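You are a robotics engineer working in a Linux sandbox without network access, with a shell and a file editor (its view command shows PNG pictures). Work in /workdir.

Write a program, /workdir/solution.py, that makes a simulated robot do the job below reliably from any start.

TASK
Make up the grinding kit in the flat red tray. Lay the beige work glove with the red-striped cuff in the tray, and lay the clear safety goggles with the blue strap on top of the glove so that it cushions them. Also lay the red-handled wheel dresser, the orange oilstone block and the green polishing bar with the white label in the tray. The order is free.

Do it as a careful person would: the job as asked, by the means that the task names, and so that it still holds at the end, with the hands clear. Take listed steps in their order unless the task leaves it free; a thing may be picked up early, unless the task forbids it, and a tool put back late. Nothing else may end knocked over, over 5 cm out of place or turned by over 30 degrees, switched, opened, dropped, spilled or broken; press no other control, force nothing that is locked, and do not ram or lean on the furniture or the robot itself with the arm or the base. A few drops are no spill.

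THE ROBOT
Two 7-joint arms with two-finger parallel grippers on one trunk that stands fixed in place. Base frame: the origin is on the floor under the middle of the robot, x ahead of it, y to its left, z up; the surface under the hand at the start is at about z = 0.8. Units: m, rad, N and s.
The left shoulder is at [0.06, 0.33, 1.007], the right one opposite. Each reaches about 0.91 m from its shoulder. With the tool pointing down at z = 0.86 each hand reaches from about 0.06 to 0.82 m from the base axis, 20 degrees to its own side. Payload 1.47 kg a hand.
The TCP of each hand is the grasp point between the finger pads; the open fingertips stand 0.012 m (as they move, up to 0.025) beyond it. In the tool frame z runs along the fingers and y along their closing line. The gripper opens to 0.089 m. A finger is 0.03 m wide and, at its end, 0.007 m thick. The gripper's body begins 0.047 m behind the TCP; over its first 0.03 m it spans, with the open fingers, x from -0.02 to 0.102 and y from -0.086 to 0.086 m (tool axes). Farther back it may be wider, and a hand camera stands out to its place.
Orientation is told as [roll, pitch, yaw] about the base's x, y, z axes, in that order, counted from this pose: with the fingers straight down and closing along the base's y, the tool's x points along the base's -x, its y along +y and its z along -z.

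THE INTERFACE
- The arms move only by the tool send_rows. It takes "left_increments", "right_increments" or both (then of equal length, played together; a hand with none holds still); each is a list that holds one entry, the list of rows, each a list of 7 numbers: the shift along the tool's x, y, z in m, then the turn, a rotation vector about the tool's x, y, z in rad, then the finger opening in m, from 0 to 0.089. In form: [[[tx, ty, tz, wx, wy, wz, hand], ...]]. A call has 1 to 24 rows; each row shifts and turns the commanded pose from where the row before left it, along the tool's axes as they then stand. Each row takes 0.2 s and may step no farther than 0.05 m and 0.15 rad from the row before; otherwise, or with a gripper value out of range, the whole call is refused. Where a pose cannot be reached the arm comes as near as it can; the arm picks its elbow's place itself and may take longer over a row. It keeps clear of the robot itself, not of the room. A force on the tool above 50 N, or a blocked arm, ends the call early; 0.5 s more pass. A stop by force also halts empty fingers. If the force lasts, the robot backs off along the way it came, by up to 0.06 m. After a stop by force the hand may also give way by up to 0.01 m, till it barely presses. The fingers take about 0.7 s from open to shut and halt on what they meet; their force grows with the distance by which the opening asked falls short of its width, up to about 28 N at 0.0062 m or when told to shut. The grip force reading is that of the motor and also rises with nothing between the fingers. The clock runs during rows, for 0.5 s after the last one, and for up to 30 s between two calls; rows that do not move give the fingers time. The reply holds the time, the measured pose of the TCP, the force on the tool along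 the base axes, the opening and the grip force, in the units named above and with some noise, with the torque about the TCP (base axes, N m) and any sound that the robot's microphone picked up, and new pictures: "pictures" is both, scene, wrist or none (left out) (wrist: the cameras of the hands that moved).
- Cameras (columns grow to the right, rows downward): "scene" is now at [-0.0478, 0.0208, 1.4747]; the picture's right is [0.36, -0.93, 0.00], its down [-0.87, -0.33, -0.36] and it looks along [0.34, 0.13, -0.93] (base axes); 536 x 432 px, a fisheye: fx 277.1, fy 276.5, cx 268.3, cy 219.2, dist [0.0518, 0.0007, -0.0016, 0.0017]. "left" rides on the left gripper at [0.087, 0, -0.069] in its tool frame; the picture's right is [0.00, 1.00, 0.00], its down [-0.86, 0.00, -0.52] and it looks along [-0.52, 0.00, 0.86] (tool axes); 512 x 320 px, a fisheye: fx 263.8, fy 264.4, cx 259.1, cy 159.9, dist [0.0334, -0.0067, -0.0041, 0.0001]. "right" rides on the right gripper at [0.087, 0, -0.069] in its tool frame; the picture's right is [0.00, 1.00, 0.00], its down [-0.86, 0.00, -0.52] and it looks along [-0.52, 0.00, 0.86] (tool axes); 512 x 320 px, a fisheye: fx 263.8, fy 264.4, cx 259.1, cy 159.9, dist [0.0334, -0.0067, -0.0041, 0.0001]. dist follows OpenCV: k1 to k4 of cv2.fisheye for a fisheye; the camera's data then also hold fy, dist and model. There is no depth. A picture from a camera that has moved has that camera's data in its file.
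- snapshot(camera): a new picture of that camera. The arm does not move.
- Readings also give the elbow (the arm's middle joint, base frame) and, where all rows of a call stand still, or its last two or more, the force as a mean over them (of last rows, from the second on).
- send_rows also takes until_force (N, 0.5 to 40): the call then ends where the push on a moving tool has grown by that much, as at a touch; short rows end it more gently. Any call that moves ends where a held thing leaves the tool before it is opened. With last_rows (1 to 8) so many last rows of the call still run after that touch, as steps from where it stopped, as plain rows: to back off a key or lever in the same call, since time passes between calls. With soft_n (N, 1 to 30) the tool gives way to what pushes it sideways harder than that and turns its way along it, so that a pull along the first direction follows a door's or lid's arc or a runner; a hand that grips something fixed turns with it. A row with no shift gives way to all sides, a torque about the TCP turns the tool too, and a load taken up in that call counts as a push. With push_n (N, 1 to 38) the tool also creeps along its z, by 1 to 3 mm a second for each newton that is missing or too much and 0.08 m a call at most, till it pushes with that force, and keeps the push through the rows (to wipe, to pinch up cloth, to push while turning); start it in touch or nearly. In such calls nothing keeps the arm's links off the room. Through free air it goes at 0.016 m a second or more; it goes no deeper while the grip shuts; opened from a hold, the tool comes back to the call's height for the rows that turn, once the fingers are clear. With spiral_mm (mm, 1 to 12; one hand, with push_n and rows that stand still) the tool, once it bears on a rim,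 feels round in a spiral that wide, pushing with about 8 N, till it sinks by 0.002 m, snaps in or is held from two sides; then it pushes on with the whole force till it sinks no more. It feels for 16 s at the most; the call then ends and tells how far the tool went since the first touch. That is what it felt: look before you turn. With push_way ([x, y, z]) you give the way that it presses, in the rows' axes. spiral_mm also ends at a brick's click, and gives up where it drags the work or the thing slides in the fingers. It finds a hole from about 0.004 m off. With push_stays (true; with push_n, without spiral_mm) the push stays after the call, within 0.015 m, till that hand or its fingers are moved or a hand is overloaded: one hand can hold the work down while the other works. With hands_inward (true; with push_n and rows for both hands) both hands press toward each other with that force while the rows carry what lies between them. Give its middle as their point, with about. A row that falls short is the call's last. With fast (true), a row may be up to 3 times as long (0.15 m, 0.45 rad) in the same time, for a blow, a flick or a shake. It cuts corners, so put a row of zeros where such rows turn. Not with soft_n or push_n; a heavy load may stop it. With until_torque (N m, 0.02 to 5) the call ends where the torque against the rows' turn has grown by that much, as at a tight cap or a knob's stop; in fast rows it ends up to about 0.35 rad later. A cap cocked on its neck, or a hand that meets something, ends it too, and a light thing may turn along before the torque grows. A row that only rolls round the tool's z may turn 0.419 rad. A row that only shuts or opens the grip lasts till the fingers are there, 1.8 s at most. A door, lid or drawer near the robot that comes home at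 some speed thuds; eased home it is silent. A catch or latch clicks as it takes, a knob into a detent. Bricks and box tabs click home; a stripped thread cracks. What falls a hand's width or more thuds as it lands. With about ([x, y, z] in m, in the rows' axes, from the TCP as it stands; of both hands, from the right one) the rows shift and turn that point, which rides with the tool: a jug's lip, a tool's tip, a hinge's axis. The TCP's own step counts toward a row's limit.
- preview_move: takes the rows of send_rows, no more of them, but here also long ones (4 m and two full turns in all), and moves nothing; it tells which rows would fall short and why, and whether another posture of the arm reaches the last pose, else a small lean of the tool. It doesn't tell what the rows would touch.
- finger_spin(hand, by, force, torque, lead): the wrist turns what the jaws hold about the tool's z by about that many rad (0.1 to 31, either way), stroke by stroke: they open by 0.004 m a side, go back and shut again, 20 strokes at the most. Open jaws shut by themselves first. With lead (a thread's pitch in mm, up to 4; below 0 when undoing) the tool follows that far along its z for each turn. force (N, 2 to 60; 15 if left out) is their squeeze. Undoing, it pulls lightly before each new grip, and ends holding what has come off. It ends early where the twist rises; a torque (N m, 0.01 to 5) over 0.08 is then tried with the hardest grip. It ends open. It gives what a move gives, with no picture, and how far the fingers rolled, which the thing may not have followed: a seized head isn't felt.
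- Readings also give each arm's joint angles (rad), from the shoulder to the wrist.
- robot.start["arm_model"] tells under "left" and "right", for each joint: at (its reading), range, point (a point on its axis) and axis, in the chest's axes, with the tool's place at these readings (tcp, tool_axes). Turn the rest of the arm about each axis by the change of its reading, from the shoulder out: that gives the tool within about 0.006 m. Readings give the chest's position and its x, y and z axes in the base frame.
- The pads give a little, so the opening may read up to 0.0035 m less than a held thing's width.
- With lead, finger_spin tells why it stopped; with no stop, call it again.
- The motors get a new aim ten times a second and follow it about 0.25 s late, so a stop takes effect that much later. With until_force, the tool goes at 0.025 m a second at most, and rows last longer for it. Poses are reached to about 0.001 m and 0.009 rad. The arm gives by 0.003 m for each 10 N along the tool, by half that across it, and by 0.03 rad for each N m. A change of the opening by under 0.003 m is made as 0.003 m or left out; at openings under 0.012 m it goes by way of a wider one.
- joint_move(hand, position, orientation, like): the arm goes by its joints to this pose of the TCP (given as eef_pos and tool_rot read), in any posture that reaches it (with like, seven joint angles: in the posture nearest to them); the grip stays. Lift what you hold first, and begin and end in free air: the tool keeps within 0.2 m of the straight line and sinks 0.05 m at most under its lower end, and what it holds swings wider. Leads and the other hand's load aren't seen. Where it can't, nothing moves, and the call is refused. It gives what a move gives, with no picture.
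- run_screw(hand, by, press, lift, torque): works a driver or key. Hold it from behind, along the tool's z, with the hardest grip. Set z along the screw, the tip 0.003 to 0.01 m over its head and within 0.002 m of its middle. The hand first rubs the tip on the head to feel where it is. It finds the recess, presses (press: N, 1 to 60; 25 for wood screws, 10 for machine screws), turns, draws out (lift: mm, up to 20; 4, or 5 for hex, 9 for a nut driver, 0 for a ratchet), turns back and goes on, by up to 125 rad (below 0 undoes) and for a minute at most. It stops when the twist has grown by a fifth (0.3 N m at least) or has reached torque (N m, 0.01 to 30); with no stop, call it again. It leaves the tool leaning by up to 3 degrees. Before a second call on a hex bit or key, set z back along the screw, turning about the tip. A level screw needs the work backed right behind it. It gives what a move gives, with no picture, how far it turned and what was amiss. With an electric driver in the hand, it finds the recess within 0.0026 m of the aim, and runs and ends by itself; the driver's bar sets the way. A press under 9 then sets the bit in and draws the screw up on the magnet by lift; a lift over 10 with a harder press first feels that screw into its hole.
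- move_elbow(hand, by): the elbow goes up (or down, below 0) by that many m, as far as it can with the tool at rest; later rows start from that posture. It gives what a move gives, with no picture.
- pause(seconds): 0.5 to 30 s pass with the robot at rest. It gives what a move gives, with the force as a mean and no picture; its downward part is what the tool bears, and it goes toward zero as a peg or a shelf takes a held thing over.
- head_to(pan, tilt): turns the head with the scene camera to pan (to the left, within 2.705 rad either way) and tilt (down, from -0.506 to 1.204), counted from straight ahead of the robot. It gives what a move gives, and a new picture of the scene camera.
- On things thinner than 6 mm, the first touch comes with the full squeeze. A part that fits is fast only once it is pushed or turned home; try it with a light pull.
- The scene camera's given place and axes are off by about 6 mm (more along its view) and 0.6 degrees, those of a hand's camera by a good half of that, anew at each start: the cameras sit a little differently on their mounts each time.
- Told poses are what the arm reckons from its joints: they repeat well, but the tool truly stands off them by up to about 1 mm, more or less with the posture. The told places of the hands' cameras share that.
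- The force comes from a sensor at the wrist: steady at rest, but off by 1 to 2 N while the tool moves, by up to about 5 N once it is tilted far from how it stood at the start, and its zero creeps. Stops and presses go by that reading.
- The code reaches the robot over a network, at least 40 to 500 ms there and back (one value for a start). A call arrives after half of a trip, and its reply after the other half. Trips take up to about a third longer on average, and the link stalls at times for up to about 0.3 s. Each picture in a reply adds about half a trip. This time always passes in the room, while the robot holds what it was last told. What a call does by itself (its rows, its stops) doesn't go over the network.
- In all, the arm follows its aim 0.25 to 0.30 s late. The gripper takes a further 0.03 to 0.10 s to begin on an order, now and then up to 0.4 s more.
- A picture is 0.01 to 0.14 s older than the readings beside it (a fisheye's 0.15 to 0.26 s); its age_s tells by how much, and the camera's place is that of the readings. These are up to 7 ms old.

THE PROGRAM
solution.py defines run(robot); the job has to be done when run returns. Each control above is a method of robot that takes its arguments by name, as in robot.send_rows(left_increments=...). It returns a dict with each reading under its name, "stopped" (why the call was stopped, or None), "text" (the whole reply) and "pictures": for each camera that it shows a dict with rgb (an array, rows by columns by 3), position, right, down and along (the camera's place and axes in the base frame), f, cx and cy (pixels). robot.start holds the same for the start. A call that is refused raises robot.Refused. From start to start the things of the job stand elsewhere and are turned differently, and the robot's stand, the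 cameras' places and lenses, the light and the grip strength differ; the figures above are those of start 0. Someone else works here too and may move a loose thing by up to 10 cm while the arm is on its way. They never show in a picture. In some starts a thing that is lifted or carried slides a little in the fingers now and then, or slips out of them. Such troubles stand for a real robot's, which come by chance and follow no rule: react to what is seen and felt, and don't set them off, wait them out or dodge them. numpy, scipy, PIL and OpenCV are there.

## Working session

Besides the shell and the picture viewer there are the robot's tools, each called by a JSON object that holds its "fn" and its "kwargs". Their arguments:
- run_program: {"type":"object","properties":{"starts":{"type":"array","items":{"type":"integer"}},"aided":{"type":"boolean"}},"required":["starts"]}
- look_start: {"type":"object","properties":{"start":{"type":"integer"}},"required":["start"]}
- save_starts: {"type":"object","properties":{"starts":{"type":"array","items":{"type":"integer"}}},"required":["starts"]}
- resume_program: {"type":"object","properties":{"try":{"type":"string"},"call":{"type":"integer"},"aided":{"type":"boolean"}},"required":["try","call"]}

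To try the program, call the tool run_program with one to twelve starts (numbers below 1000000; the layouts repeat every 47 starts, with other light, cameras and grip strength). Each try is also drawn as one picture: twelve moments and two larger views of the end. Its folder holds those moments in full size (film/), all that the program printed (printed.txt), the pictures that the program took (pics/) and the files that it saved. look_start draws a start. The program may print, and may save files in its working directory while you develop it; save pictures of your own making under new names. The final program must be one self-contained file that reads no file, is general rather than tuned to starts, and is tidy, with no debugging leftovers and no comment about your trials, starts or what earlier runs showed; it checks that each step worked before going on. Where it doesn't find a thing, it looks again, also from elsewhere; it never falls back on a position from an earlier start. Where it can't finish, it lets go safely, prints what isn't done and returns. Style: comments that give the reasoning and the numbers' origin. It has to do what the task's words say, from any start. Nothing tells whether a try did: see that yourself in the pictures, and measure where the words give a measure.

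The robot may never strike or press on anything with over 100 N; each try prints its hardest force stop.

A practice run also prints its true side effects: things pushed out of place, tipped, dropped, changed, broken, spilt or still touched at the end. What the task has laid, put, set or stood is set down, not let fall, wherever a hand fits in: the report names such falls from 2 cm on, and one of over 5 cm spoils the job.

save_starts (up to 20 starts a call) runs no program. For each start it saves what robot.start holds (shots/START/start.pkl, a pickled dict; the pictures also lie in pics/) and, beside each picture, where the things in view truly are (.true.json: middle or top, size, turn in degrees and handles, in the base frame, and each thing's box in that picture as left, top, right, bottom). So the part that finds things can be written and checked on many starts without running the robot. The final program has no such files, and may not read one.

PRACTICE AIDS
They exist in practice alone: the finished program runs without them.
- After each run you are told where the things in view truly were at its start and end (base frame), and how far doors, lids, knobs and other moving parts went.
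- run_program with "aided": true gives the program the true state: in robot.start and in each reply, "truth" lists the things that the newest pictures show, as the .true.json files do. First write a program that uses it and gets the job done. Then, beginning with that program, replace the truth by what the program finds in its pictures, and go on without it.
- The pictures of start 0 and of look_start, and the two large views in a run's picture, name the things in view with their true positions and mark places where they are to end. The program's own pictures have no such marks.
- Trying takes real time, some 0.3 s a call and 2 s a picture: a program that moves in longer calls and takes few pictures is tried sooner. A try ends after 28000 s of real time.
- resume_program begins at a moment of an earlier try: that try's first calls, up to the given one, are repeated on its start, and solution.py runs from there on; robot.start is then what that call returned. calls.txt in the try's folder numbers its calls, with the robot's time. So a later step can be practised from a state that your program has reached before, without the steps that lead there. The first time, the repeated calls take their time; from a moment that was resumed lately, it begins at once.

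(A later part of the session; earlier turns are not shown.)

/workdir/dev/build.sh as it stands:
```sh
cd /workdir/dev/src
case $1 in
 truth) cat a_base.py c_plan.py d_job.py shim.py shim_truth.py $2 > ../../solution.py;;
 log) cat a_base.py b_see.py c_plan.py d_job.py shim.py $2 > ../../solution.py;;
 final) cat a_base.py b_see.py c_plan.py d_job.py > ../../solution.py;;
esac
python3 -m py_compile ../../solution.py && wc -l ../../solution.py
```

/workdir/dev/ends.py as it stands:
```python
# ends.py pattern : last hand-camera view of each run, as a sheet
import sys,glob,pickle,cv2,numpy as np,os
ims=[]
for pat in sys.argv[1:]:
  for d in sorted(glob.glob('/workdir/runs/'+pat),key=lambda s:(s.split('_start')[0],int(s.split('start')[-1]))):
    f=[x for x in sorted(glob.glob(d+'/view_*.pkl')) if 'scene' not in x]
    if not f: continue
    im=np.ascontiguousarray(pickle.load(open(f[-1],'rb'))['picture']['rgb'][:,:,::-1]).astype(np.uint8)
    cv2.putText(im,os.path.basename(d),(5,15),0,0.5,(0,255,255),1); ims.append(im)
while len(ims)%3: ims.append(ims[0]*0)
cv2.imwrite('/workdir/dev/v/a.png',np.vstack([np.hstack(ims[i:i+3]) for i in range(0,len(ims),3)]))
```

```bash
cd /workdir && cat dev/ev.sh && bash dev/ev.sh 060_start178 glove 0 460 | cut -c1-170 | head -120
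```

```text
# ev.sh run : events and truth at each picture, compact
python3 - "$@" <<'P'
import sys,re,glob
name=sys.argv[2] if len(sys.argv)>2 else 'glove'
lo,hi=(int(sys.argv[3]),int(sys.argv[4])) if len(sys.argv)>4 else (0,9999)
n=0;last=None
for l in open(glob.glob('/workdir/runs/'+sys.argv[1]+'/log.txt')[0]):
    m=re.match(r' *(\d+) +([\d.]+) ',l)
    if m: n=int(m.group(1))
    if not lo<=n<=hi: continue
    if 'PICTURE' in l:
        t=' '.join(re.findall(r'(?:%s|tray)\([^)]*\)'%name,l))
        if t!=last: print(n,l.split()[3],t)
        last=t
    elif re.match(r'(DROP|Setback|Not|The)',l) or re.match(r' +(FREE|ARRANGE|PLAN|SEEN) (%s|from)'%name,l): print(n,re.sub(r' +',' ',l.rstrip())[:170])
P
5 scene glove(0.418 0.303 90 z0.800-0.826 t0) tray(0.704 -0.066 -90 z0.800-0.825 t0)
5  SEEN glove 0.423 0.297 91 z0.800 shown 1.00 match 0.98 doubt 11 moved -1
26  PLAN glove [0.427 0.295 1.591 0.8 ] left cost 4.3 open 0.089 pick [ 0.15 -0.26 2.99] hold [ 0.15 -0.44 3.19] at [0.123 0.036 0.037] spot [-0.025 -0.02 0. ] target 0.7
29  PLAN glove [0.426 0.297 1.585 0.8 ] left cost 4.4 open 0.089 pick [ 0.15 -0.26 2.99] hold [ 0.15 -0.44 3.19] at [0.123 0.036 0.037] spot [-0.025 -0.02 0. ] target 0.7
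38 Setback: the glove slipped out of the fingers
46 right glove(0.476 0.260 78 z0.789-0.864 t6) tray(0.704 -0.066 -90 z0.800-0.825 t0)
46  PLAN glove [0.495 0.332 0. 0.8 ] left cost 1.9 open 0.089 pick [ 0.15 0.26 -0.16] hold [0.15 0.44 0.04] at [0.116 0.036 0.037] spot [ 0.025 0. -0.2 ] target 0.703 -0.
50  SEEN glove:hump 0.478 0.255 77 z0.800 shown 0.98 match 0.79 doubt 5 moved 159
53  PLAN glove NONE [0.478 0.25 1.346 0.832]
56  FREE glove [0.478 0.25 1.344 0.832] ('left', np.float64(0.0), array([0.419, 0.264, 1.344, 0.8 ]), array([-0.015, 0. , 0.045])) (0.5s)
66 right glove(0.462 0.263 77 z0.800-0.826 t0) tray(0.704 -0.066 -90 z0.800-0.825 t0)
66  SEEN glove 0.472 0.258 79 z0.800 shown 1.00 match 0.98 doubt 13 moved 55
66  PLAN glove [0.472 0.258 1.381 0.8 ] left cost 3.4 open 0.089 pick [ 0. 0.26 -0.16] hold [0. 0.44 0.04] at [0.119 0.036 0.035] spot [0.025 0. 0. ] target 0.704 -0.042 
70  PLAN glove [0.469 0.258 1.361 0.8 ] left cost 3.3 open 0.089 pick [ 0. 0.26 -0.16] hold [0. 0.44 0.04] at [0.119 0.036 0.035] spot [0.025 0. 0. ] target 0.704 -0.042 
80 Setback: the glove slipped out of the fingers
88 right glove(0.685 0.082 81 z0.800-0.895 t6) tray(0.704 -0.066 -90 z0.800-0.825 t0)
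88  PLAN glove NONE [0.673 0.169 0. 0.8 ]
93  SEEN glove:hump 0.694 0.060 81 z0.802 shown 1.00 match 0.41 doubt 6 moved 196
96  SEEN glove:hump 0.689 0.066 78 z0.802 shown 1.00 match 0.72 doubt 5 moved 11
96  PLAN glove [0.689 0.066 1.357 0.832] left cost 5.5 open 0.089 pick [ 0.15 -0.26 2.99] hold [ 0.15 -0.44 3.19] at [0.123 0.036 0.037] spot [-0.025 -0.02 0. ] target 0.
102  PLAN glove [0.69 0.065 1.36 0.832] left cost 5.5 open 0.089 pick [ 0.15 -0.26 2.99] hold [ 0.15 -0.44 3.19] at [0.123 0.036 0.037] spot [-0.025 -0.02 0. ] target 0.7
106 Setback: the fingers met something above the glove
114 right glove(0.686 0.079 83 z0.800-0.895 t9) tray(0.704 -0.066 -90 z0.800-0.825 t0)
114  SEEN glove:hump 0.693 0.114 82 z0.802 shown 1.00 match 0.67 doubt 9 moved 54
119  SEEN glove 0.684 0.063 68 z0.802 shown 1.00 match 0.49 doubt 5 moved 67
122  SEEN glove:hump 0.692 0.064 79 z0.802 shown 1.00 match 0.62 doubt 5 moved 20
122  FREE glove [0.692 0.064 1.384 0.832] ('left', np.float64(9.9), array([ 0.71 , -0.024, 1.734, 0.802]), array([-0.02 , -0.002, 0.05 ])) (6.0s)
126 scene glove(0.687 0.080 83 z0.800-0.895 t11) tray(0.704 -0.066 -90 z0.800-0.825 t0)
129 scene glove(0.689 0.072 83 z0.800-0.894 t12) tray(0.704 -0.066 -90 z0.800-0.825 t0)
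132 scene glove(0.692 0.049 82 z0.801-0.896 t11) tray(0.704 -0.066 -90 z0.800-0.825 t0)
135 scene glove(0.699 0.039 79 z0.794-0.874 t10) tray(0.704 -0.066 -90 z0.800-0.825 t0)
138 scene glove(0.703 0.020 79 z0.795-0.873 t9) tray(0.705 -0.083 -90 z0.800-0.825 t0)
146 right glove(0.703 0.019 79 z0.796-0.874 t10) tray(0.705 -0.083 -90 z0.800-0.825 t0)
146  SEEN glove:hump 0.708 0.036 84 z0.802 shown 1.00 match 0.80 doubt 7 moved 76
146  PLAN glove NONE [0.708 0.036 1.466 0.832]
151  SEEN glove:hump 0.705 0.007 84 z0.802 shown 1.00 match 0.56 doubt 6 moved 30
151  PLAN glove NONE [0.705 0.007 1.461 0.832]
154  FREE glove [0.705 0.007 1.444 0.832] ('left', np.float64(9.4), array([ 0.701, -0.022, 1.794, 0.802]), array([-0.018, -0.008, 0.049])) (5.5s)
158 scene glove(0.702 0.018 78 z0.794-0.871 t18) tray(0.705 -0.083 -90 z0.800-0.825 t0)
161 scene glove(0.707 0.010 81 z0.794-0.882 t38) tray(0.705 -0.083 -90 z0.800-0.825 t0)
164 scene glove(0.708 -0.001 84 z0.794-0.880 t40) tray(0.705 -0.083 -90 z0.800-0.825 t0)
172 right glove(0.702 0.000 84 z0.794-0.867 t19) tray(0.705 -0.083 -90 z0.800-0.825 t0)
172  SEEN glove:hump 0.708 0.014 89 z0.802 shown 1.00 match 0.84 doubt 7 moved 51
172  PLAN glove NONE [0.708 0.014 1.556 0.832]
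177  SEEN glove:hump 0.706 -0.010 90 z0.802 shown 1.00 match 0.64 doubt 5 moved 25
177  PLAN glove NONE [ 0.706 -0.01 1.57 0.832]
182  FREE glove [ 0.707 -0.012 1.556 0.832] ('left', np.float64(2.9), array([ 0.706, -0.072, 1.556, 0.802]), array([-0.017, -0.005, 0.05 ])) (3.7s)
195 right glove(0.704 -0.056 89 z0.794-0.869 t20) tray(0.705 -0.083 -90 z0.800-0.825 t0)
195  SEEN glove:hump 0.713 -0.049 92 z0.802 shown 1.00 match 0.73 doubt 6 moved 27
195  PLAN glove NONE [ 0.713 -0.049 1.605 0.832]
199  SEEN glove:hump 0.713 -0.067 93 z0.802 shown 1.00 match 0.78 doubt 5 moved 19
199  PLAN glove NONE [ 0.713 -0.067 1.62 0.832]
202  FREE glove [ 0.713 -0.067 1.614 0.832] ('left', np.float64(0.8), array([ 0.653, -0.07 , 1.614, 0.802]), array([-0.017, -0.005, 0.05 ])) (0.2s)
215 right glove(0.704 -0.056 88 z0.795-0.866 t20) tray(0.705 -0.083 -90 z0.800-0.825 t0)
215  SEEN glove:hump 0.712 -0.049 91 z0.802 shown 1.00 match 0.72 doubt 6 moved 64
215  PLAN glove NONE [ 0.712 -0.049 1.593 0.832]
219  SEEN glove:hump 0.712 -0.068 92 z0.802 shown 1.00 match 0.76 doubt 5 moved 19
219  PLAN glove NONE [ 0.712 -0.068 1.606 0.832]
222  FREE glove [ 0.712 -0.067 1.604 0.832] ('left', np.float64(0.9), array([ 0.652, -0.069, 1.604, 0.802]), array([-0.017, -0.005, 0.05 ])) (0.2s)
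235 right glove(0.704 -0.057 88 z0.795-0.866 t21) tray(0.705 -0.083 -90 z0.800-0.825 t0)
235  SEEN glove:hump 0.712 -0.050 90 z0.802 shown 1.00 match 0.73 doubt 6 moved 64
235  PLAN glove NONE [ 0.712 -0.05 1.577 0.832]
239  SEEN glove:hump 0.712 -0.068 91 z0.802 shown 1.00 match 0.77 doubt 5 moved 19
239  PLAN glove NONE [ 0.712 -0.068 1.593 0.832]
242  FREE glove [ 0.712 -0.068 1.586 0.832] ('left', np.float64(0.9), array([ 0.652, -0.069, 1.586, 0.802]), array([-0.017, -0.005, 0.05 ])) (0.2s)
255 right glove(0.704 -0.057 87 z0.795-0.866 t21) tray(0.705 -0.083 -90 z0.800-0.825 t0)
255  SEEN glove:hump 0.711 -0.051 90 z0.802 shown 1.00 match 0.74 doubt 6 moved 63
255  PLAN glove NONE [ 0.711 -0.051 1.57 0.832]
259  SEEN glove:hump 0.711 -0.069 91 z0.802 shown 1.00 match 0.78 doubt 5 moved 18
259  PLAN glove NONE [ 0.711 -0.069 1.586 0.832]
262  FREE glove [ 0.711 -0.068 1.581 0.832] ('left', np.float64(2.4), array([ 0.711, -0.098, 1.581, 0.802]), array([-0.017, -0.005, 0.05 ])) (3.9s)
275 right glove(0.714 -0.088 94 z0.794-0.867 t20) tray(0.705 -0.083 -90 z0.800-0.825 t0)
275  SEEN glove:hump 0.722 -0.081 98 z0.802 shown 1.00 match 0.79 doubt 6 moved 29
275  PLAN glove NONE [ 0.722 -0.081 1.715 0.832]
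278  SEEN glove:hump 0.722 -0.095 98 z0.802 shown 1.00 match 0.77 doubt 5 moved 15
278  PLAN glove NONE [ 0.722 -0.095 1.712 0.832]
281  FREE glove [ 0.722 -0.095 1.71 0.832] ('left', np.float64(1.6), array([ 0.663, -0.103, 1.71 , 0.802]), array([-0.016, -0.001, 0.05 ])) (0.2s)
294 right glove(0.711 -0.087 93 z0.794-0.866 t20) tray(0.705 -0.083 -90 z0.800-0.825 t0)
294  SEEN glove:hump 0.721 -0.082 96 z0.802 shown 1.00 match 0.69 doubt 6 moved 64
294  PLAN glove NONE [ 0.721 -0.082 1.667 0.832]
297  SEEN glove:hump 0.721 -0.094 96 z0.802 shown 1.00 match 0.75 doubt 5 moved 12
297  PLAN glove NONE [ 0.721 -0.094 1.667 0.832]
300  FREE glove [ 0.721 -0.095 1.664 0.832] ('right', np.float64(1.6), array([ 0.661, -0.101, 1.664, 0.802]), array([-0.015, -0.012, 0.047])) (0.2s)
307 right glove(0.708 -0.081 94 z0.803-0.829 t0) tray(0.705 -0.083 -90 z0.800-0.825 t0)
307  SEEN glove 0.714 -0.089 95 z0.802 shown 1.00 match 1.00 doubt 5 moved 55
307  PLAN glove [ 0.714 -0.089 1.654 0.802] right cost 0.4 open 0.089 pick [ 0. 0.26 -0.16] hold [0. 0.44 0.04] at [0.119 0.036 0.035] spot [-0.025 0.02 0. ] target 0.684
310  PLAN glove [ 0.714 -0.089 1.656 0.802] right cost 0.4 open 0.089 pick [ 0. 0.26 -0.16] hold [0. 0.44 0.04] at [0.119 0.036 0.035] spot [-0.025 0.02 0. ] target 0.684
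316  PLAN glove [ 0.714 -0.089 1.655 0.802] right cost 0.4 open 0.089 pick [ 0. 0.26 -0.16] hold [0. 0.44 0.04] at [0.119 0.036 0.035] spot [-0.025 0.02 0. ] target 0.684
333 right glove(0.653 -0.106 73 z0.803-0.829 t0) tray(0.702 -0.083 -90 z0.800-0.825 t0)
333  SEEN glove 0.659 -0.112 74 z0.802 shown 1.00 match 1.01 doubt 5 moved 42
333  ARRANGE from [-0.025 0.043] -16 ('left', np.float64(1.6), array([ 0.752, -0.033, 1.572])) (2.6s)
342 scene glove(0.674 -0.090 76 z0.803-0.830 t0) tray(0.702 -0.083 -90 z0.800-0.825 t0)
345 scene glove(0.699 -0.068 80 z0.803-0.829 t0) tray(0.702 -0.083 -90 z0.800-0.825 t0)
348 scene glove(0.724 -0.048 84 z0.803-0.829 t0) tray(0.702 -0.083 -90 z0.800-0.825 t0)
351 scene glove(0.746 -0.030 88 z0.803-0.830 t0) tray(0.702 -0.083 -90 z0.800-0.825 t0)
355 left glove(0.746 -0.029 88 z0.803-0.829 t0) tray(0.702 -0.083 -90 z0.800-0.825 t0)
355  ARRANGE from [ 0.047 -0.049] -1 None (2.3s)
364 Setback: the bar slipped out of the fingers
380  SEEN glove 0.750 -0.031 90 z0.802 shown 0.58 match 0.86 doubt 10 moved 7
444 DROP goggles [0.771 0.148 0.911] ([0.771, 0.097, 0.865], -179.0, 6, [0.819, 0.912])
444 Setback: .
```

```bash
cd /workdir && cat runs/060_start178/printed.txt | head -30; cat dev/src/shim.py; cat dev/x21.py dev/x23.py
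```

```text
Setback: the glove slipped out of the fingers
Setback: the glove slipped out of the fingers
Setback: the fingers met something above the glove
Setback: the bar slipped out of the fingers
Setback: cannot find the goggles
Setback: cannot find the goggles
Setback: cannot find the goggles
Setback: cannot find the goggles


# ---- DEV logging
import pickle, sys, time, io
np.set_printoptions(precision=3, suppress=True, linewidth=200)
_NM={'red tray':'tray','work gloves':'glove','safety goggles':'goggles','polishing bar':'bar','oilstone':'stone','wheel dresser':'dresser','spindle oil aerosol can':'can'}
_truth={}; _n=[0]
def _stack():
    f=sys._getframe(2); out=[]
    while f and f.f_code.co_name!='work' and len(out)<9:
        if f.f_code.co_name not in ('play','follow','call','_call','_w','photograph','<listcomp>'): out.append(f.f_code.co_name)
        f=f.f_back
    return '<'.join(out[:3])
_call0=Job.call
def _call(self,control,**a):
    r=_call0(self,control,**a); _n[0]+=1
    h=a.get('hand') or ('left' if 'left_increments' in a else 'right' if 'right_increments' in a else None)
    if h:
        n=len(a.get(h+'_increments',[[]])[0]); o={k:v for k,v in a.items() if k in('until_force','push_n')}
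        print('%3d %6.1f %s %-28s n%-2d %s p %s r %s F %s w %.4f q %s %s'%(_n[0],r['clock'],h[0],_stack(),n,''.join(k[0]+str(v) for k,v in o.items()),r[h+'_eef_pos'],np.round(r[h+'_tool_rot'],2).tolist(),r[h+'_force'],r[h+'_width'],np.round(r[h+'_joint angles'],1).tolist(),('STOP '+r['stopped'][:110]) if r['stopped'] else ''))
        for t in r.get('truth') or []:
            if _NM.get(t['name'])==self.current and self.opening[h]==0:
                P=self.pose(h); print('      HELD',self.current,np.round((np.array(t['centre'])-P[0])@P[1]*1e3).astype(int),'yaw',t['yaw'],'tilt',t['tilt'],t['foot_top_z'])
        for line in r['text'].split('\n'):
            if any(w in line.lower() for w in ('sound','thud','short','heard')): print('      TEXT',line[:200])
    if r.get('pictures') and control=='snapshot':
        _truth.clear()
        for t in r.get('truth') or []:
            if t['name'] in _NM: _truth[_NM[t['name']]]=t
            elif t['name']=='tray': _truth.setdefault('tray',dict(centre=t['top'],yaw=t['yaw'],foot_top_z=[0.8,0.825],tilt=0))
            else: print('      OTHER',t)
        for c,p in r['pictures'].items():
            if not globals().get('MOCK'): pickle.dump(dict(picture=p,camera=c,width=self.readings.get(c+'_width'),truth=dict(_truth),mount=self.mounts.get(c),places={k:tuple(v) for k,v in self.places.items()},where=_stack(),readings={k:v for k,v in self.readings.items() if k not in('pictures','truth','text')}),open('view_%03d_%s.pkl'%(_n[0],c),'wb'))
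            print('%3d %6.1f PICTURE %s %s'%(_n[0],self.readings['clock'],c,_stack()),' '.join('%s(%.3f %.3f %d z%.3f-%.3f t%d)'%(k,*t['centre'][:2],t['yaw'],*t['foot_top_z'],t['tilt']) for k,t in _truth.items()))
    return r
Job.call=_call
_find0=Picture.find
def _find(self,name,places,*a,**k):
    s=_find0(self,name,places,*a,**k); old=places.get(name)
    if s and (old is None or apart(old,s.place)>0.006 and s.doubt<0.012 or apart(old,s.place)>0.03): print('      SEEN %s%s %.3f %.3f %.0f z%.3f shown %.2f match %.2f doubt %.0f moved %.0f'%(name,'' if s.shape==name else ':'+s.shape[:4],*s.place[:2],np.degrees(s.place.yaw),s.place.z,s.shown,s.match,s.doubt*1e3,apart(old,s.place)*1e3 if old else -1))
    return s
Picture.find=_find
_me0=mount_error
def mount_error(*a):
    m=_me0(*a); print('    MOUNT',(m[:3]*1e3).round(1),np.degrees(m[3:]).round(2)); return m
_plan0=Job.plan
def _plan(self,name,*a,**k):
    t=time.time(); p=_plan0(self,name,*a,**k)
    ang=lambda R:np.round([np.arcsin(np.clip(R[2,0]/np.hypot(R[2,0],R[2,2]),-1,1)),np.arcsin(R[2,1]),heading(R[:,1])+np.pi/2],2)
    if p is None: print('    PLAN',name,'NONE',np.array(self.places[name]))
    else:
        hd=p.hold[-1] if name=='glove' else p.hold; tg=place_on(self.places['glove' if name=='goggles' else 'tray'],p.spot)
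        print('    PLAN %s %s %s cost %.1f open %.3f pick %s hold %s at %s spot %s target %.3f %.3f %d (%.1fs)'%(name,np.array(self.places[name]),p.hand,p.cost,p.opening,ang(p.pick[1]),ang(hd[1]),hd[0],np.array(p.spot)[:3],tg.x,tg.y,np.degrees(tg.yaw),time.time()-t))
    return p
Job.plan=_plan
_arr0=plan_arranging
def plan_arranging(places,*a):
    t=time.time(); p=_arr0(places,*a); g=places['glove']; tr=places['tray']
    print('    ARRANGE from',to_own(tr,[g.x,g.y,0])[:2],'%.0f'%np.degrees(wrap(g.yaw-tr.yaw)),p and (p.hand,round(p.cost,1),np.array(p.spot)[:3]),'(%.1fs)'%(time.time()-t))
    return p
_free0=plan_freeing
def plan_freeing(name,places,*a):
    t=time.time(); p=_free0(name,places,*a)
    print('    FREE',name,np.array(places[name]),p and (p.hand,round(p.cost,1),np.array(p.spot),p.pick[0]),'(%.1fs)'%(time.time()-t))
    return p
_route0=route
def route(*a,**k):
    w,c=_route0(*a,**k)
    if c>12: print('    ROUTE cost %.1f'%c,a[1][0],'->',a[2][0])
    return w,c
_run0=run
def run(robot):
    # the full log goes to a file; only setbacks are printed
    buf=io.StringIO()
    try:
        with contextlib.redirect_stdout(buf): _run0(robot)
    finally:
        open('log.txt','w').write(buf.getvalue())
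        for line in buf.getvalue().split('\n'):
            if line and not line[0] in ' 0123456789': print(line[:330]) if line not in ('Setback: .','Not done: bar, stone, dresser, goggles','Not done: goggles') and not line.startswith('DROP') else 0

# practice only, for resumed runs: what lies well counts as laid; the run ends before the goggles
class _Done(Exception): pass
_put0=Job.put
def _put(self,name):
    if not self.__dict__.get('begun'):
        self.begun=True; self.laid={n for n in ORDER if self.lies_well(n)}; return
    if name=='goggles': raise _Done
    return _put0(self,name)
Job.put=_put
_work0=Job.work
def _work(self):
    try: _work0(self)
    except _Done: pass
Job.work=_work

DROPS=0
```

```bash
cd /workdir && awk '$1>=196 && $1<=216 || /FREE glove/' runs/060_start178/log.txt | sed -n '4,34p' | cut -c1-210; echo; awk '$1>=298 && $1<=307' runs/060_start178/log.txt | cut -c1-210; cat dev/pv.py | head -40
```

```text
    FREE glove [ 0.707 -0.012  1.556  0.832] ('left', np.float64(2.9), array([ 0.706, -0.072,  1.556,  0.802]), array([-0.017, -0.005,  0.05 ])) (3.7s)
196  480.0 r reach<travel<view            n24  p [0.6716, -0.0737, 1.0844] r [-0.0, 0.46, -2.8] F [0.3, -0.5, -0.4] w 0.0888 q [-0.5, 0.6, 1.3, 1.5, -0.8, 1.1, 0.5] 
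197  481.2 r reach<travel<view            n2   p [0.6711, -0.0677, 1.0829] r [0.0, 0.48, -2.74] F [0.1, -0.4, -0.9] w 0.0888 q [-0.5, 0.6, 1.3, 1.5, -0.8, 1.1, 0.4] 
199  482.5 PICTURE right view<inspect<approach glove(0.704 -0.056 89 z0.794-0.869 t20) tray(0.705 -0.083 -90 z0.800-0.825 t0) goggles(0.803 0.463 172 z0.799-0.876 t1) dresser(0.464 -0.210 144 z0.800-0.823 t0) s
200  485.9 r reach<travel<view            n3   p [0.6706, -0.0844, 1.0828] r [-0.0, 0.47, -2.76] F [0.3, -0.6, -0.7] w 0.0888 q [-0.6, 0.6, 1.3, 1.5, -0.8, 1.1, 0.4] 
202  487.1 PICTURE right view<inspect<free glove(0.704 -0.056 89 z0.794-0.869 t20) tray(0.705 -0.083 -90 z0.800-0.825 t0) goggles(0.803 0.463 172 z0.799-0.876 t1) dresser(0.464 -0.210 144 z0.800-0.823 t0) stone
    FREE glove [ 0.713 -0.067  1.614  0.832] ('left', np.float64(0.8), array([ 0.653, -0.07 ,  1.614,  0.802]), array([-0.017, -0.005,  0.05 ])) (0.2s)
203  492.0 r park<slide<free              n0   p [0.1697, -0.6199, 1.1198] r [-0.0, 0.0, 1.93] F [0.6, -0.1, -0.6] w 0.0888 q [-1.2, -0.6, -0.0, 2.1, -0.0, 1.6, 0.0] 
204  497.9 l reach<travel<slide           n24  p [0.6978, -0.0527, 0.9365] r [0.0, 0.44, 2.86] F [1.6, 1.5, -0.7] w 0.0696 q [-2.1, -0.9, 2.3, 1.3, 0.6, 0.8, -0.0] 
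205  499.1 l reach<travel<slide           n2   p [0.7212, -0.081, 0.928] r [-0.0, 0.45, 2.8] F [1.6, 1.5, -0.9] w 0.0696 q [-2.2, -1.0, 2.4, 1.0, 0.6, 0.9, -0.0] 
206  502.3 l lower<slide<free             n17 u3.0 p [0.72, -0.0837, 0.879] r [0.0, 0.45, 2.79] F [1.0, 1.3, 0.6] w 0.0696 q [-2.2, -1.0, 2.5, 1.1, 0.6, 0.8, -0.0] STOP stopped in row 12 (left hand): the force 
207  505.9 l press_along<slide<free       n14 p6 p [0.659, -0.0861, 0.857] r [-0.0, 0.45, 2.8] F [3.1, 1.0, 2.8] w 0.0701 q [-2.0, -0.9, 2.4, 1.4, 0.7, 0.6, -0.1] 
208  507.3 l reach<rise<slide             n3   p [0.6578, -0.0864, 0.8987] r [-0.0, 0.45, 2.8] F [0.9, 1.4, -0.8] w 0.0696 q [-2.0, -0.8, 2.4, 1.4, 0.6, 0.7, -0.0] 
209  513.1 l reach<travel<park            n24  p [0.1928, 0.5941, 1.1102] r [-0.0, 0.01, -2.0] F [0.0, 0.4, 0.0] w 0.0888 q [-1.1, -0.6, -0.0, 2.2, -0.0, 1.6, 0.1] 
210  514.3 l reach<travel<park            n2   p [0.1728, 0.6228, 1.1191] r [-0.0, -0.0, -1.93] F [-0.1, 0.1, 0.0] w 0.0883 q [-1.1, -0.5, -0.1, 2.1, -0.0, 1.6, 0.0] 
211  515.4 l park<view<inspect            n0   p [0.1702, 0.62, 1.1204] r [0.0, -0.0, -1.93] F [0.0, 0.3, 0.2] w 0.0883 q [-1.2, -0.5, -0.0, 2.1, -0.0, 1.6, 0.0] 
212  521.0 r reach<travel<view            n24  p [0.6639, -0.2208, 1.1122] r [-0.19, 0.0, 1.93] F [0.4, -0.5, 0.2] w 0.0888 q [-0.5, 0.5, 0.9, 1.2, -0.4, 1.4, 1.6] 
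213  522.2 r reach<travel<view            n2   p [0.6845, -0.2026, 1.1117] r [-0.21, 0.0, 1.93] F [-0.2, -0.5, -0.3] w 0.0888 q [-0.3, 0.6, 0.9, 1.1, -0.5, 1.5, 1.6] 
215  523.5 PICTURE right view<inspect<put glove(0.704 -0.056 88 z0.795-0.866 t20) tray(0.705 -0.083 -90 z0.800-0.825 t0) goggles(0.803 0.463 172 z0.799-0.876 t1) dresser(0.464 -0.210 144 z0.800-0.823 t0) stone(
216  530.9 r reach<travel<view            n24  p [0.6712, -0.073, 1.0844] r [-0.01, 0.45, -2.8] F [-0.2, -0.4, -0.8] w 0.0888 q [-0.5, 0.6, 1.2, 1.4, -0.7, 1.1, 0.4] 
    FREE glove [ 0.712 -0.067  1.604  0.832] ('left', np.float64(0.9), array([ 0.652, -0.069,  1.604,  0.802]), array([-0.017, -0.005,  0.05 ])) (0.2s)
    FREE glove [ 0.712 -0.068  1.586  0.832] ('left', np.float64(0.9), array([ 0.652, -0.069,  1.586,  0.802]), array([-0.017, -0.005,  0.05 ])) (0.2s)
    FREE glove [ 0.711 -0.068  1.581  0.832] ('left', np.float64(2.4), array([ 0.711, -0.098,  1.581,  0.802]), array([-0.017, -0.005,  0.05 ])) (3.9s)
    FREE glove [ 0.722 -0.095  1.71   0.832] ('left', np.float64(1.6), array([ 0.663, -0.103,  1.71 ,  0.802]), array([-0.016, -0.001,  0.05 ])) (0.2s)
    FREE glove [ 0.721 -0.095  1.664  0.832] ('right', np.float64(1.6), array([ 0.661, -0.101,  1.664,  0.802]), array([-0.015, -0.012,  0.047])) (0.2s)

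298  749.5 r reach<travel<view            n3   p [0.6774, -0.1095, 1.0831] r [0.0, 0.47, -2.8] F [0.0, -0.4, -0.8] w 0.0888 q [-0.6, 0.6, 1.3, 1.5, -0.7, 1.0, 0.4] 
300  750.7 PICTURE right view<inspect<free glove(0.711 -0.087 93 z0.794-0.866 t20) tray(0.705 -0.083 -90 z0.800-0.825 t0) goggles(0.803 0.463 172 z0.799-0.876 t1) dresser(0.464 -0.210 144 z0.800-0.823 t0) stone
301  755.5 r reach<travel<slide           n8   p [0.7329, -0.1091, 0.9239] r [0.0, 0.15, -3.05] F [0.4, 0.1, -0.4] w 0.0701 q [-0.1, 1.0, 0.9, 1.0, -0.8, 1.3, 0.5] 
302  758.6 r lower<slide<free             n17 u3.0 p [0.7333, -0.1096, 0.8793] r [-0.0, 0.15, -3.04] F [-0.1, -0.5, 0.7] w 0.0701 q [-0.1, 1.0, 0.9, 1.1, -0.8, 1.2, 0.6] STOP stopped in row 11 (right hand): the
303  762.3 r press_along<slide<free       n15 p6 p [0.674, -0.1141, 0.8602] r [0.0, 0.14, -3.05] F [0.2, -0.6, -0.6] w 0.0701 q [-0.3, 0.8, 0.9, 1.5, -0.8, 1.0, 0.7] 
304  763.8 r reach<rise<slide             n3   p [0.6737, -0.1141, 0.9043] r [0.0, 0.14, -3.06] F [-0.2, -0.3, -0.7] w 0.0701 q [-0.3, 0.8, 0.9, 1.4, -0.7, 1.1, 0.7] 
305  766.8 r reach<travel<view            n10  p [0.6886, -0.1185, 1.1325] r [-0.11, 0.39, -3.08] F [0.2, -0.3, -0.8] w 0.0888 q [-0.4, 0.6, 1.1, 1.2, -0.6, 1.2, 0.5] 
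307  768.0 PICTURE right view<inspect<put glove(0.708 -0.081 94 z0.803-0.829 t0) tray(0.705 -0.083 -90 z0.800-0.825 t0) goggles(0.803 0.463 172 z0.799-0.876 t1) dresser(0.464 -0.210 144 z0.800-0.823 t0) stone(0
import sys,pickle,glob,cv2,numpy as np
def views(pat): return [f for f in sorted(glob.glob('/workdir/runs/'+pat))]
def sheet(ims,cols,out='/workdir/dev/v/a.png'):
    h=max(i.shape[0] for i in ims);w=max(i.shape[1] for i in ims)
    M=np.zeros(((len(ims)+cols-1)//cols*h,cols*w,3),np.uint8)
    for k,i in enumerate(ims): M[k//cols*h:k//cols*h+i.shape[0],k%cols*w:k%cols*w+i.shape[1]]=i
    cv2.imwrite(out,M[:,:,::-1])
if __name__=='__main__':
    ims=[]
    for p in sys.argv[2:]:
        for f in views(p+'*.pkl'):
            d=pickle.load(open(f,'rb')); im=np.array(d['picture']['rgb']); cv2.putText(im,f[14:],(2,12),0,0.4,(255,255,0)); ims.append(im)
    sheet(ims,int(sys.argv[1]))
```

```bash
cd /workdir && python3 dev/pv.py 2 060_start178/view_199 060_start178/view_215 060_start178/view_300 060_start178/view_307
```

```text
(no output)
```

View /workdir/dev/v/a.png

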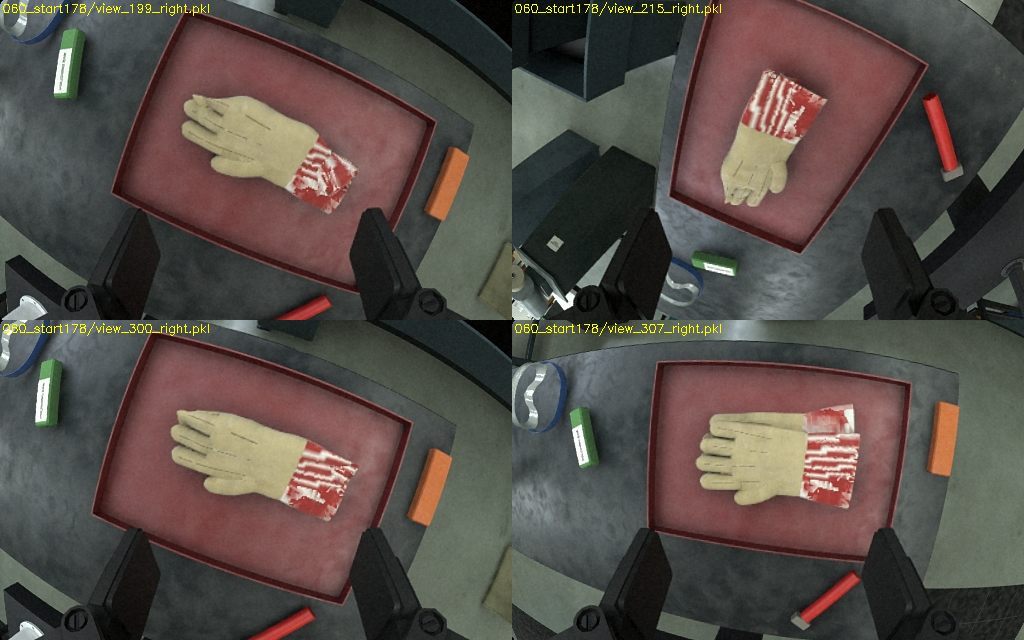

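```bash
cd /workdir && bash dev/build.sh log && df -h /workdir | tail -1
```

```text
1797 ../../solution.py
/dev/vda        252G  9.2G   72G  12% /
```

{"fn": "run_program", "kwargs": {"starts": [118,119,120,121,122,123,124,125,126,127,128,129]}}

```text
start 118: the program ran to its end; ended at 306 s after 135 calls; force stops 0; side effects: none; picture: runs/061_start118/film.png
truly, at the start (base frame, m): work gloves middle [0.566, 0.494, 0.813], turned -99.0 degrees; tray top [0.73, -0.05, 0.802], turned -88.0 degrees; safety goggles middle [0.812, 0.406, 0.837], turned 174.0 degrees; wheel dresser middle [0.604, -0.343, 0.812], turned -43.0 degrees; oilstone middle [0.766, -0.352, 0.81], turned -81.0 degrees; polishing bar middle [0.69, 0.243, 0.815], turned -111.0 degrees; red tray middle [0.73, -0.05, 0.812], turned -88.0 degrees
truly, at the end (base frame, m): work gloves middle [0.769, 0.004, 0.816], turned 90.0 degrees; tray top [0.73, -0.05, 0.802], turned -88.0 degrees; safety goggles middle [0.782, -0.003, 0.866], turned -175.0 degrees; wheel dresser middle [0.694, -0.194, 0.815], turned 2.0 degrees; oilstone middle [0.642, -0.08, 0.813], turned -89.0 degrees; polishing bar middle [0.637, 0.069, 0.818], turned -88.0 degrees
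The kit is made up.

start 119: the program ran to its end; ended at 285 s after 138 calls; force stops 0; side effects: none; picture: runs/061_start119/film.png
truly, at the start (base frame, m): work gloves middle [0.493, 0.443, 0.813], turned 96.0 degrees; tray top [0.757, 0.039, 0.802], turned -104.0 degrees; safety goggles middle [0.793, 0.575, 0.837], turned -95.0 degrees; wheel dresser middle [0.562, -0.334, 0.812], turned 175.0 degrees; oilstone middle [0.79, -0.307, 0.81], turned 114.0 degrees; polishing bar middle [0.845, 0.403, 0.815], turned -57.0 degrees; spindle oil aerosol can middle [0.607, 0.77, 0.92], turned 60.0 degrees
truly, at the end (base frame, m): work gloves middle [0.81, 0.08, 0.816], turned 75.0 degrees; tray top [0.757, 0.039, 0.802], turned -104.0 degrees; safety goggles middle [0.819, 0.075, 0.866], turned 173.0 degrees; wheel dresser middle [0.65, -0.009, 0.815], turned -104.0 degrees; oilstone middle [0.749, -0.105, 0.813], turned 165.0 degrees; polishing bar middle [0.694, 0.156, 0.818], turned -106.0 degrees
The kit is made up.

start 120: the program ran to its end; ended at 340 s after 160 calls; force stops 0; side effects: none; picture: runs/061_start120/film.png
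truly, at the start (base frame, m): work gloves middle [0.536, 0.259, 0.813], turned -2.0 degrees; tray top [0.746, -0.15, 0.802], turned -88.0 degrees; safety goggles middle [0.6, 0.477, 0.837], turned 158.0 degrees; wheel dresser middle [0.519, -0.322, 0.812], turned -88.0 degrees; oilstone middle [0.727, -0.463, 0.81], turned 147.0 degrees; polishing bar middle [0.792, 0.206, 0.815], turned 95.0 degrees; red tray middle [0.746, -0.15, 0.812], turned -88.0 degrees
truly, at the end (base frame, m): work gloves middle [0.788, -0.09, 0.816], turned 91.0 degrees; tray top [0.746, -0.15, 0.802], turned -88.0 degrees; safety goggles middle [0.799, -0.07, 0.866], turned -173.0 degrees; wheel dresser middle [0.656, -0.19, 0.815], turned -88.0 degrees; oilstone middle [0.759, -0.294, 0.813], turned -178.0 degrees; polishing bar middle [0.66, -0.032, 0.818], turned 92.0 degrees
The kit is made up.

start 121: the program ran to its end; ended at 288 s after 137 calls; force stops 0; side effects: none; picture: runs/061_start121/film.png
truly, at the start (base frame, m): work gloves middle [0.459, 0.388, 0.813], turned 28.0 degrees; tray top [0.636, 0.009, 0.802], turned -92.0 degrees; safety goggles middle [0.743, 0.521, 0.837], turned 175.0 degrees; wheel dresser middle [0.362, -0.222, 0.812], turned -42.0 degrees; oilstone middle [0.755, -0.322, 0.81], turned 12.0 degrees; polishing bar middle [0.714, 0.352, 0.815], turned 20.0 degrees; red tray middle [0.636, 0.009, 0.812], turned -92.0 degrees
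truly, at the end (base frame, m): work gloves middle [0.681, -0.039, 0.816], turned 87.0 degrees; tray top [0.636, 0.009, 0.802], turned -92.0 degrees; safety goggles middle [0.69, -0.047, 0.866], turned -179.0 degrees; wheel dresser middle [0.552, -0.086, 0.815], turned -92.0 degrees; oilstone middle [0.558, 0.105, 0.813], turned 88.0 degrees; polishing bar middle [0.69, 0.15, 0.818], turned -2.0 degrees
The kit is made up.

start 122: the program ran to its end; ended at 383 s after 171 calls; force stops 0; side effects: none; picture: runs/061_start122/film.png
truly, at the start (base frame, m): work gloves middle [0.467, 0.437, 0.813], turned 177.0 degrees; tray top [0.709, -0.1, 0.802], turned -88.0 degrees; safety goggles middle [0.77, 0.36, 0.837], turned 116.0 degrees; wheel dresser middle [0.444, -0.151, 0.812], turned -66.0 degrees; oilstone middle [0.798, -0.404, 0.81], turned 4.0 degrees; polishing bar middle [0.738, 0.172, 0.815], turned -153.0 degrees; red tray middle [0.709, -0.1, 0.812], turned -88.0 degrees
truly, at the end (base frame, m): work gloves middle [0.75, -0.044, 0.816], turned 90.0 degrees; tray top [0.709, -0.1, 0.802], turned -88.0 degrees; safety goggles middle [0.759, -0.053, 0.866], turned -177.0 degrees; wheel dresser middle [0.619, -0.142, 0.815], turned -88.0 degrees; oilstone middle [0.769, -0.244, 0.813], turned 1.0 degrees; polishing bar middle [0.621, 0.021, 0.818], turned -88.0 degrees
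Setback: the bar slipped out of the fingers
Setback: the dresser slipped out of the fingers
The kit is made up.

start 123: the program ran to its end; ended at 423 s after 176 calls; force stops 0; side effects: none; picture: runs/061_start123/film.png
truly, at the start (base frame, m): work gloves middle [0.502, 0.295, 0.813], turned 172.0 degrees; tray top [0.527, -0.019, 0.802], turned 0.0 degrees; safety goggles middle [0.529, 0.577, 0.837], turned -83.0 degrees; wheel dresser middle [0.468, -0.295, 0.812], turned 103.0 degrees; oilstone middle [0.548, -0.345, 0.81], turned -85.0 degrees; polishing bar middle [0.776, 0.179, 0.815], turned -84.0 degrees; red tray middle [0.527, -0.019, 0.812], turned 0.0 degrees
truly, at the end (base frame, m): work gloves middle [0.569, -0.076, 0.816], turned -180.0 degrees; tray top [0.527, -0.019, 0.802], turned 0.0 degrees; safety goggles middle [0.576, -0.067, 0.866], turned -88.0 degrees; wheel dresser middle [0.574, 0.073, 0.815], turned -180.0 degrees; oilstone middle [0.411, 0.07, 0.813], turned 0.0 degrees; polishing bar middle [0.383, -0.081, 0.818], turned -91.0 degrees
Setback: the bar slipped out of the fingers
The kit is made up.

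start 124: the program ran to its end; ended at 306 s after 130 calls; force stops 0; side effects: none; picture: runs/061_start124/film.png
truly, at the start (base frame, m): work gloves middle [0.511, 0.253, 0.813], turned 7.0 degrees; tray top [0.473, -0.072, 0.802], turned -90.0 degrees; safety goggles middle [0.542, 0.552, 0.837], turned 140.0 degrees; wheel dresser middle [0.403, -0.386, 0.812], turned 137.0 degrees; oilstone middle [0.669, -0.349, 0.81], turned 99.0 degrees; polishing bar middle [0.793, 0.383, 0.815], turned -74.0 degrees; red tray middle [0.473, -0.072, 0.812], turned -90.0 degrees
truly, at the end (base frame, m): work gloves middle [0.45, -0.039, 0.816], turned -90.0 degrees; tray top [0.473, -0.072, 0.802], turned -90.0 degrees; safety goggles middle [0.442, -0.032, 0.866], turned 2.0 degrees; wheel dresser middle [0.572, -0.179, 0.815], turned 91.0 degrees; oilstone middle [0.396, -0.224, 0.813], turned 180.0 degrees; polishing bar middle [0.569, 0.061, 0.818], turned -90.0 degrees
The kit is made up.

start 125: the program ran to its end; ended at 277 s after 134 calls; force stops 0; side effects: none; picture: runs/061_start125/film.png
truly, at the start (base frame, m): work gloves middle [0.444, 0.262, 0.813], turned 94.0 degrees; tray top [0.556, -0.15, 0.802], turned -88.0 degrees; safety goggles middle [0.818, 0.323, 0.837], turned 179.0 degrees; wheel dresser middle [0.565, -0.441, 0.812], turned 10.0 degrees; oilstone middle [0.788, -0.351, 0.81], turned 71.0 degrees; polishing bar middle [0.617, 0.262, 0.815], turned 75.0 degrees; red tray middle [0.556, -0.15, 0.812], turned -88.0 degrees
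truly, at the end (base frame, m): work gloves middle [0.503, -0.195, 0.816], turned 92.0 degrees; tray top [0.556, -0.15, 0.802], turned -88.0 degrees; safety goggles middle [0.513, -0.2, 0.866], turned -173.0 degrees; wheel dresser middle [0.64, -0.048, 0.815], turned 92.0 degrees; oilstone middle [0.651, -0.267, 0.813], turned 93.0 degrees; polishing bar middle [0.497, -0.005, 0.818], turned 2.0 degrees; spindle oil aerosol can middle [0.556, 0.67, 0.92], turned 60.0 degrees
The kit is made up.

start 126: the program ran to its end; ended at 313 s after 150 calls; force stops 0; side effects: none; picture: runs/061_start126/film.png
truly, at the start (base frame, m): work gloves middle [0.511, 0.295, 0.813], turned -7.0 degrees; tray top [0.691, -0.096, 0.802], turned 2.0 degrees; safety goggles middle [0.489, 0.541, 0.837], turned -39.0 degrees; wheel dresser middle [0.373, -0.251, 0.812], turned 103.0 degrees; oilstone middle [0.809, -0.343, 0.81], turned 57.0 degrees; polishing bar middle [0.797, 0.415, 0.815], turned -16.0 degrees; red tray middle [0.691, -0.096, 0.812], turned 2.0 degrees
truly, at the end (base frame, m): work gloves middle [0.731, -0.054, 0.816], turned -179.0 degrees; tray top [0.691, -0.096, 0.802], turned 2.0 degrees; safety goggles middle [0.737, -0.051, 0.866], turned -89.0 degrees; wheel dresser middle [0.595, -0.181, 0.815], turned -178.0 degrees; oilstone middle [0.814, -0.182, 0.813], turned 2.0 degrees; polishing bar middle [0.544, -0.065, 0.818], turned -88.0 degrees
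The kit is made up.

start 127: the program ran to its end; ended at 300 s after 141 calls; force stops 0; side effects: none; picture: runs/061_start127/film.png
truly, at the start (base frame, m): work gloves middle [0.457, 0.371, 0.813], turned -57.0 degrees; tray top [0.761, -0.1, 0.802], turned -88.0 degrees; safety goggles middle [0.687, 0.522, 0.837], turned 95.0 degrees; wheel dresser middle [0.479, -0.229, 0.812], turned 27.0 degrees; oilstone middle [0.777, -0.403, 0.81], turned 142.0 degrees; polishing bar middle [0.804, 0.326, 0.815], turned 141.0 degrees; red tray middle [0.761, -0.1, 0.812], turned -88.0 degrees
truly, at the end (base frame, m): work gloves middle [0.802, -0.04, 0.816], turned 91.0 degrees; tray top [0.761, -0.1, 0.802], turned -88.0 degrees; safety goggles middle [0.812, -0.043, 0.866], turned -30.0 degrees; wheel dresser middle [0.673, -0.185, 0.815], turned 92.0 degrees; oilstone middle [0.792, -0.242, 0.813], turned -178.0 degrees; polishing bar middle [0.666, -0.031, 0.818], turned 92.0 degrees
The kit is made up.

start 128: the program ran to its end; ended at 309 s after 144 calls; force stops 0; side effects: none; picture: runs/061_start128/film.png
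truly, at the start (base frame, m): work gloves middle [0.308, 0.165, 0.813], turned -121.0 degrees; tray top [0.397, -0.176, 0.802], turned -2.0 degrees; safety goggles middle [0.655, 0.566, 0.837], turned 177.0 degrees; wheel dresser middle [0.46, -0.58, 0.812], turned -172.0 degrees; oilstone middle [0.614, -0.452, 0.81], turned -10.0 degrees; polishing bar middle [0.522, 0.191, 0.815], turned 160.0 degrees; red tray middle [0.397, -0.176, 0.812], turned -2.0 degrees
truly, at the end (base frame, m): work gloves middle [0.356, -0.12, 0.816], turned -2.0 degrees; tray top [0.397, -0.176, 0.802], turned -2.0 degrees; safety goggles middle [0.346, -0.127, 0.866], turned 89.0 degrees; wheel dresser middle [0.358, -0.256, 0.815], turned 178.0 degrees; oilstone middle [0.514, -0.273, 0.813], turned -2.0 degrees; polishing bar middle [0.542, -0.121, 0.818], turned 88.0 degrees; spindle oil aerosol can middle [0.5, 0.636, 0.92], turned 60.0 degrees
The kit is made up.

start 129: the program ran to its end; ended at 340 s after 148 calls; force stops 0; side effects: none; picture: runs/061_start129/film.png
truly, at the start (base frame, m): work gloves middle [0.471, 0.341, 0.813], turned -12.0 degrees; tray top [0.558, -0.02, 0.802], turned 3.0 degrees; safety goggles middle [0.537, 0.572, 0.837], turned -90.0 degrees; wheel dresser middle [0.571, -0.316, 0.812], turned 115.0 degrees; oilstone middle [0.846, -0.371, 0.81], turned 173.0 degrees; polishing bar middle [0.78, 0.28, 0.815], turned 109.0 degrees; red tray middle [0.558, -0.02, 0.812], turned 3.0 degrees
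truly, at the end (base frame, m): work gloves middle [0.532, 0.01, 0.816], turned -1.0 degrees; tray top [0.558, -0.02, 0.802], turned 3.0 degrees; safety goggles middle [0.522, 0.003, 0.866], turned -87.0 degrees; wheel dresser middle [0.457, -0.123, 0.815], turned -176.0 degrees; oilstone middle [0.718, -0.083, 0.813], turned -87.0 degrees; polishing bar middle [0.711, 0.06, 0.818], turned 93.0 degrees
The kit is made up.
```

```bash
cd /workdir && python3 dev/ends.py '061_*'
```

```text
(no output)
```

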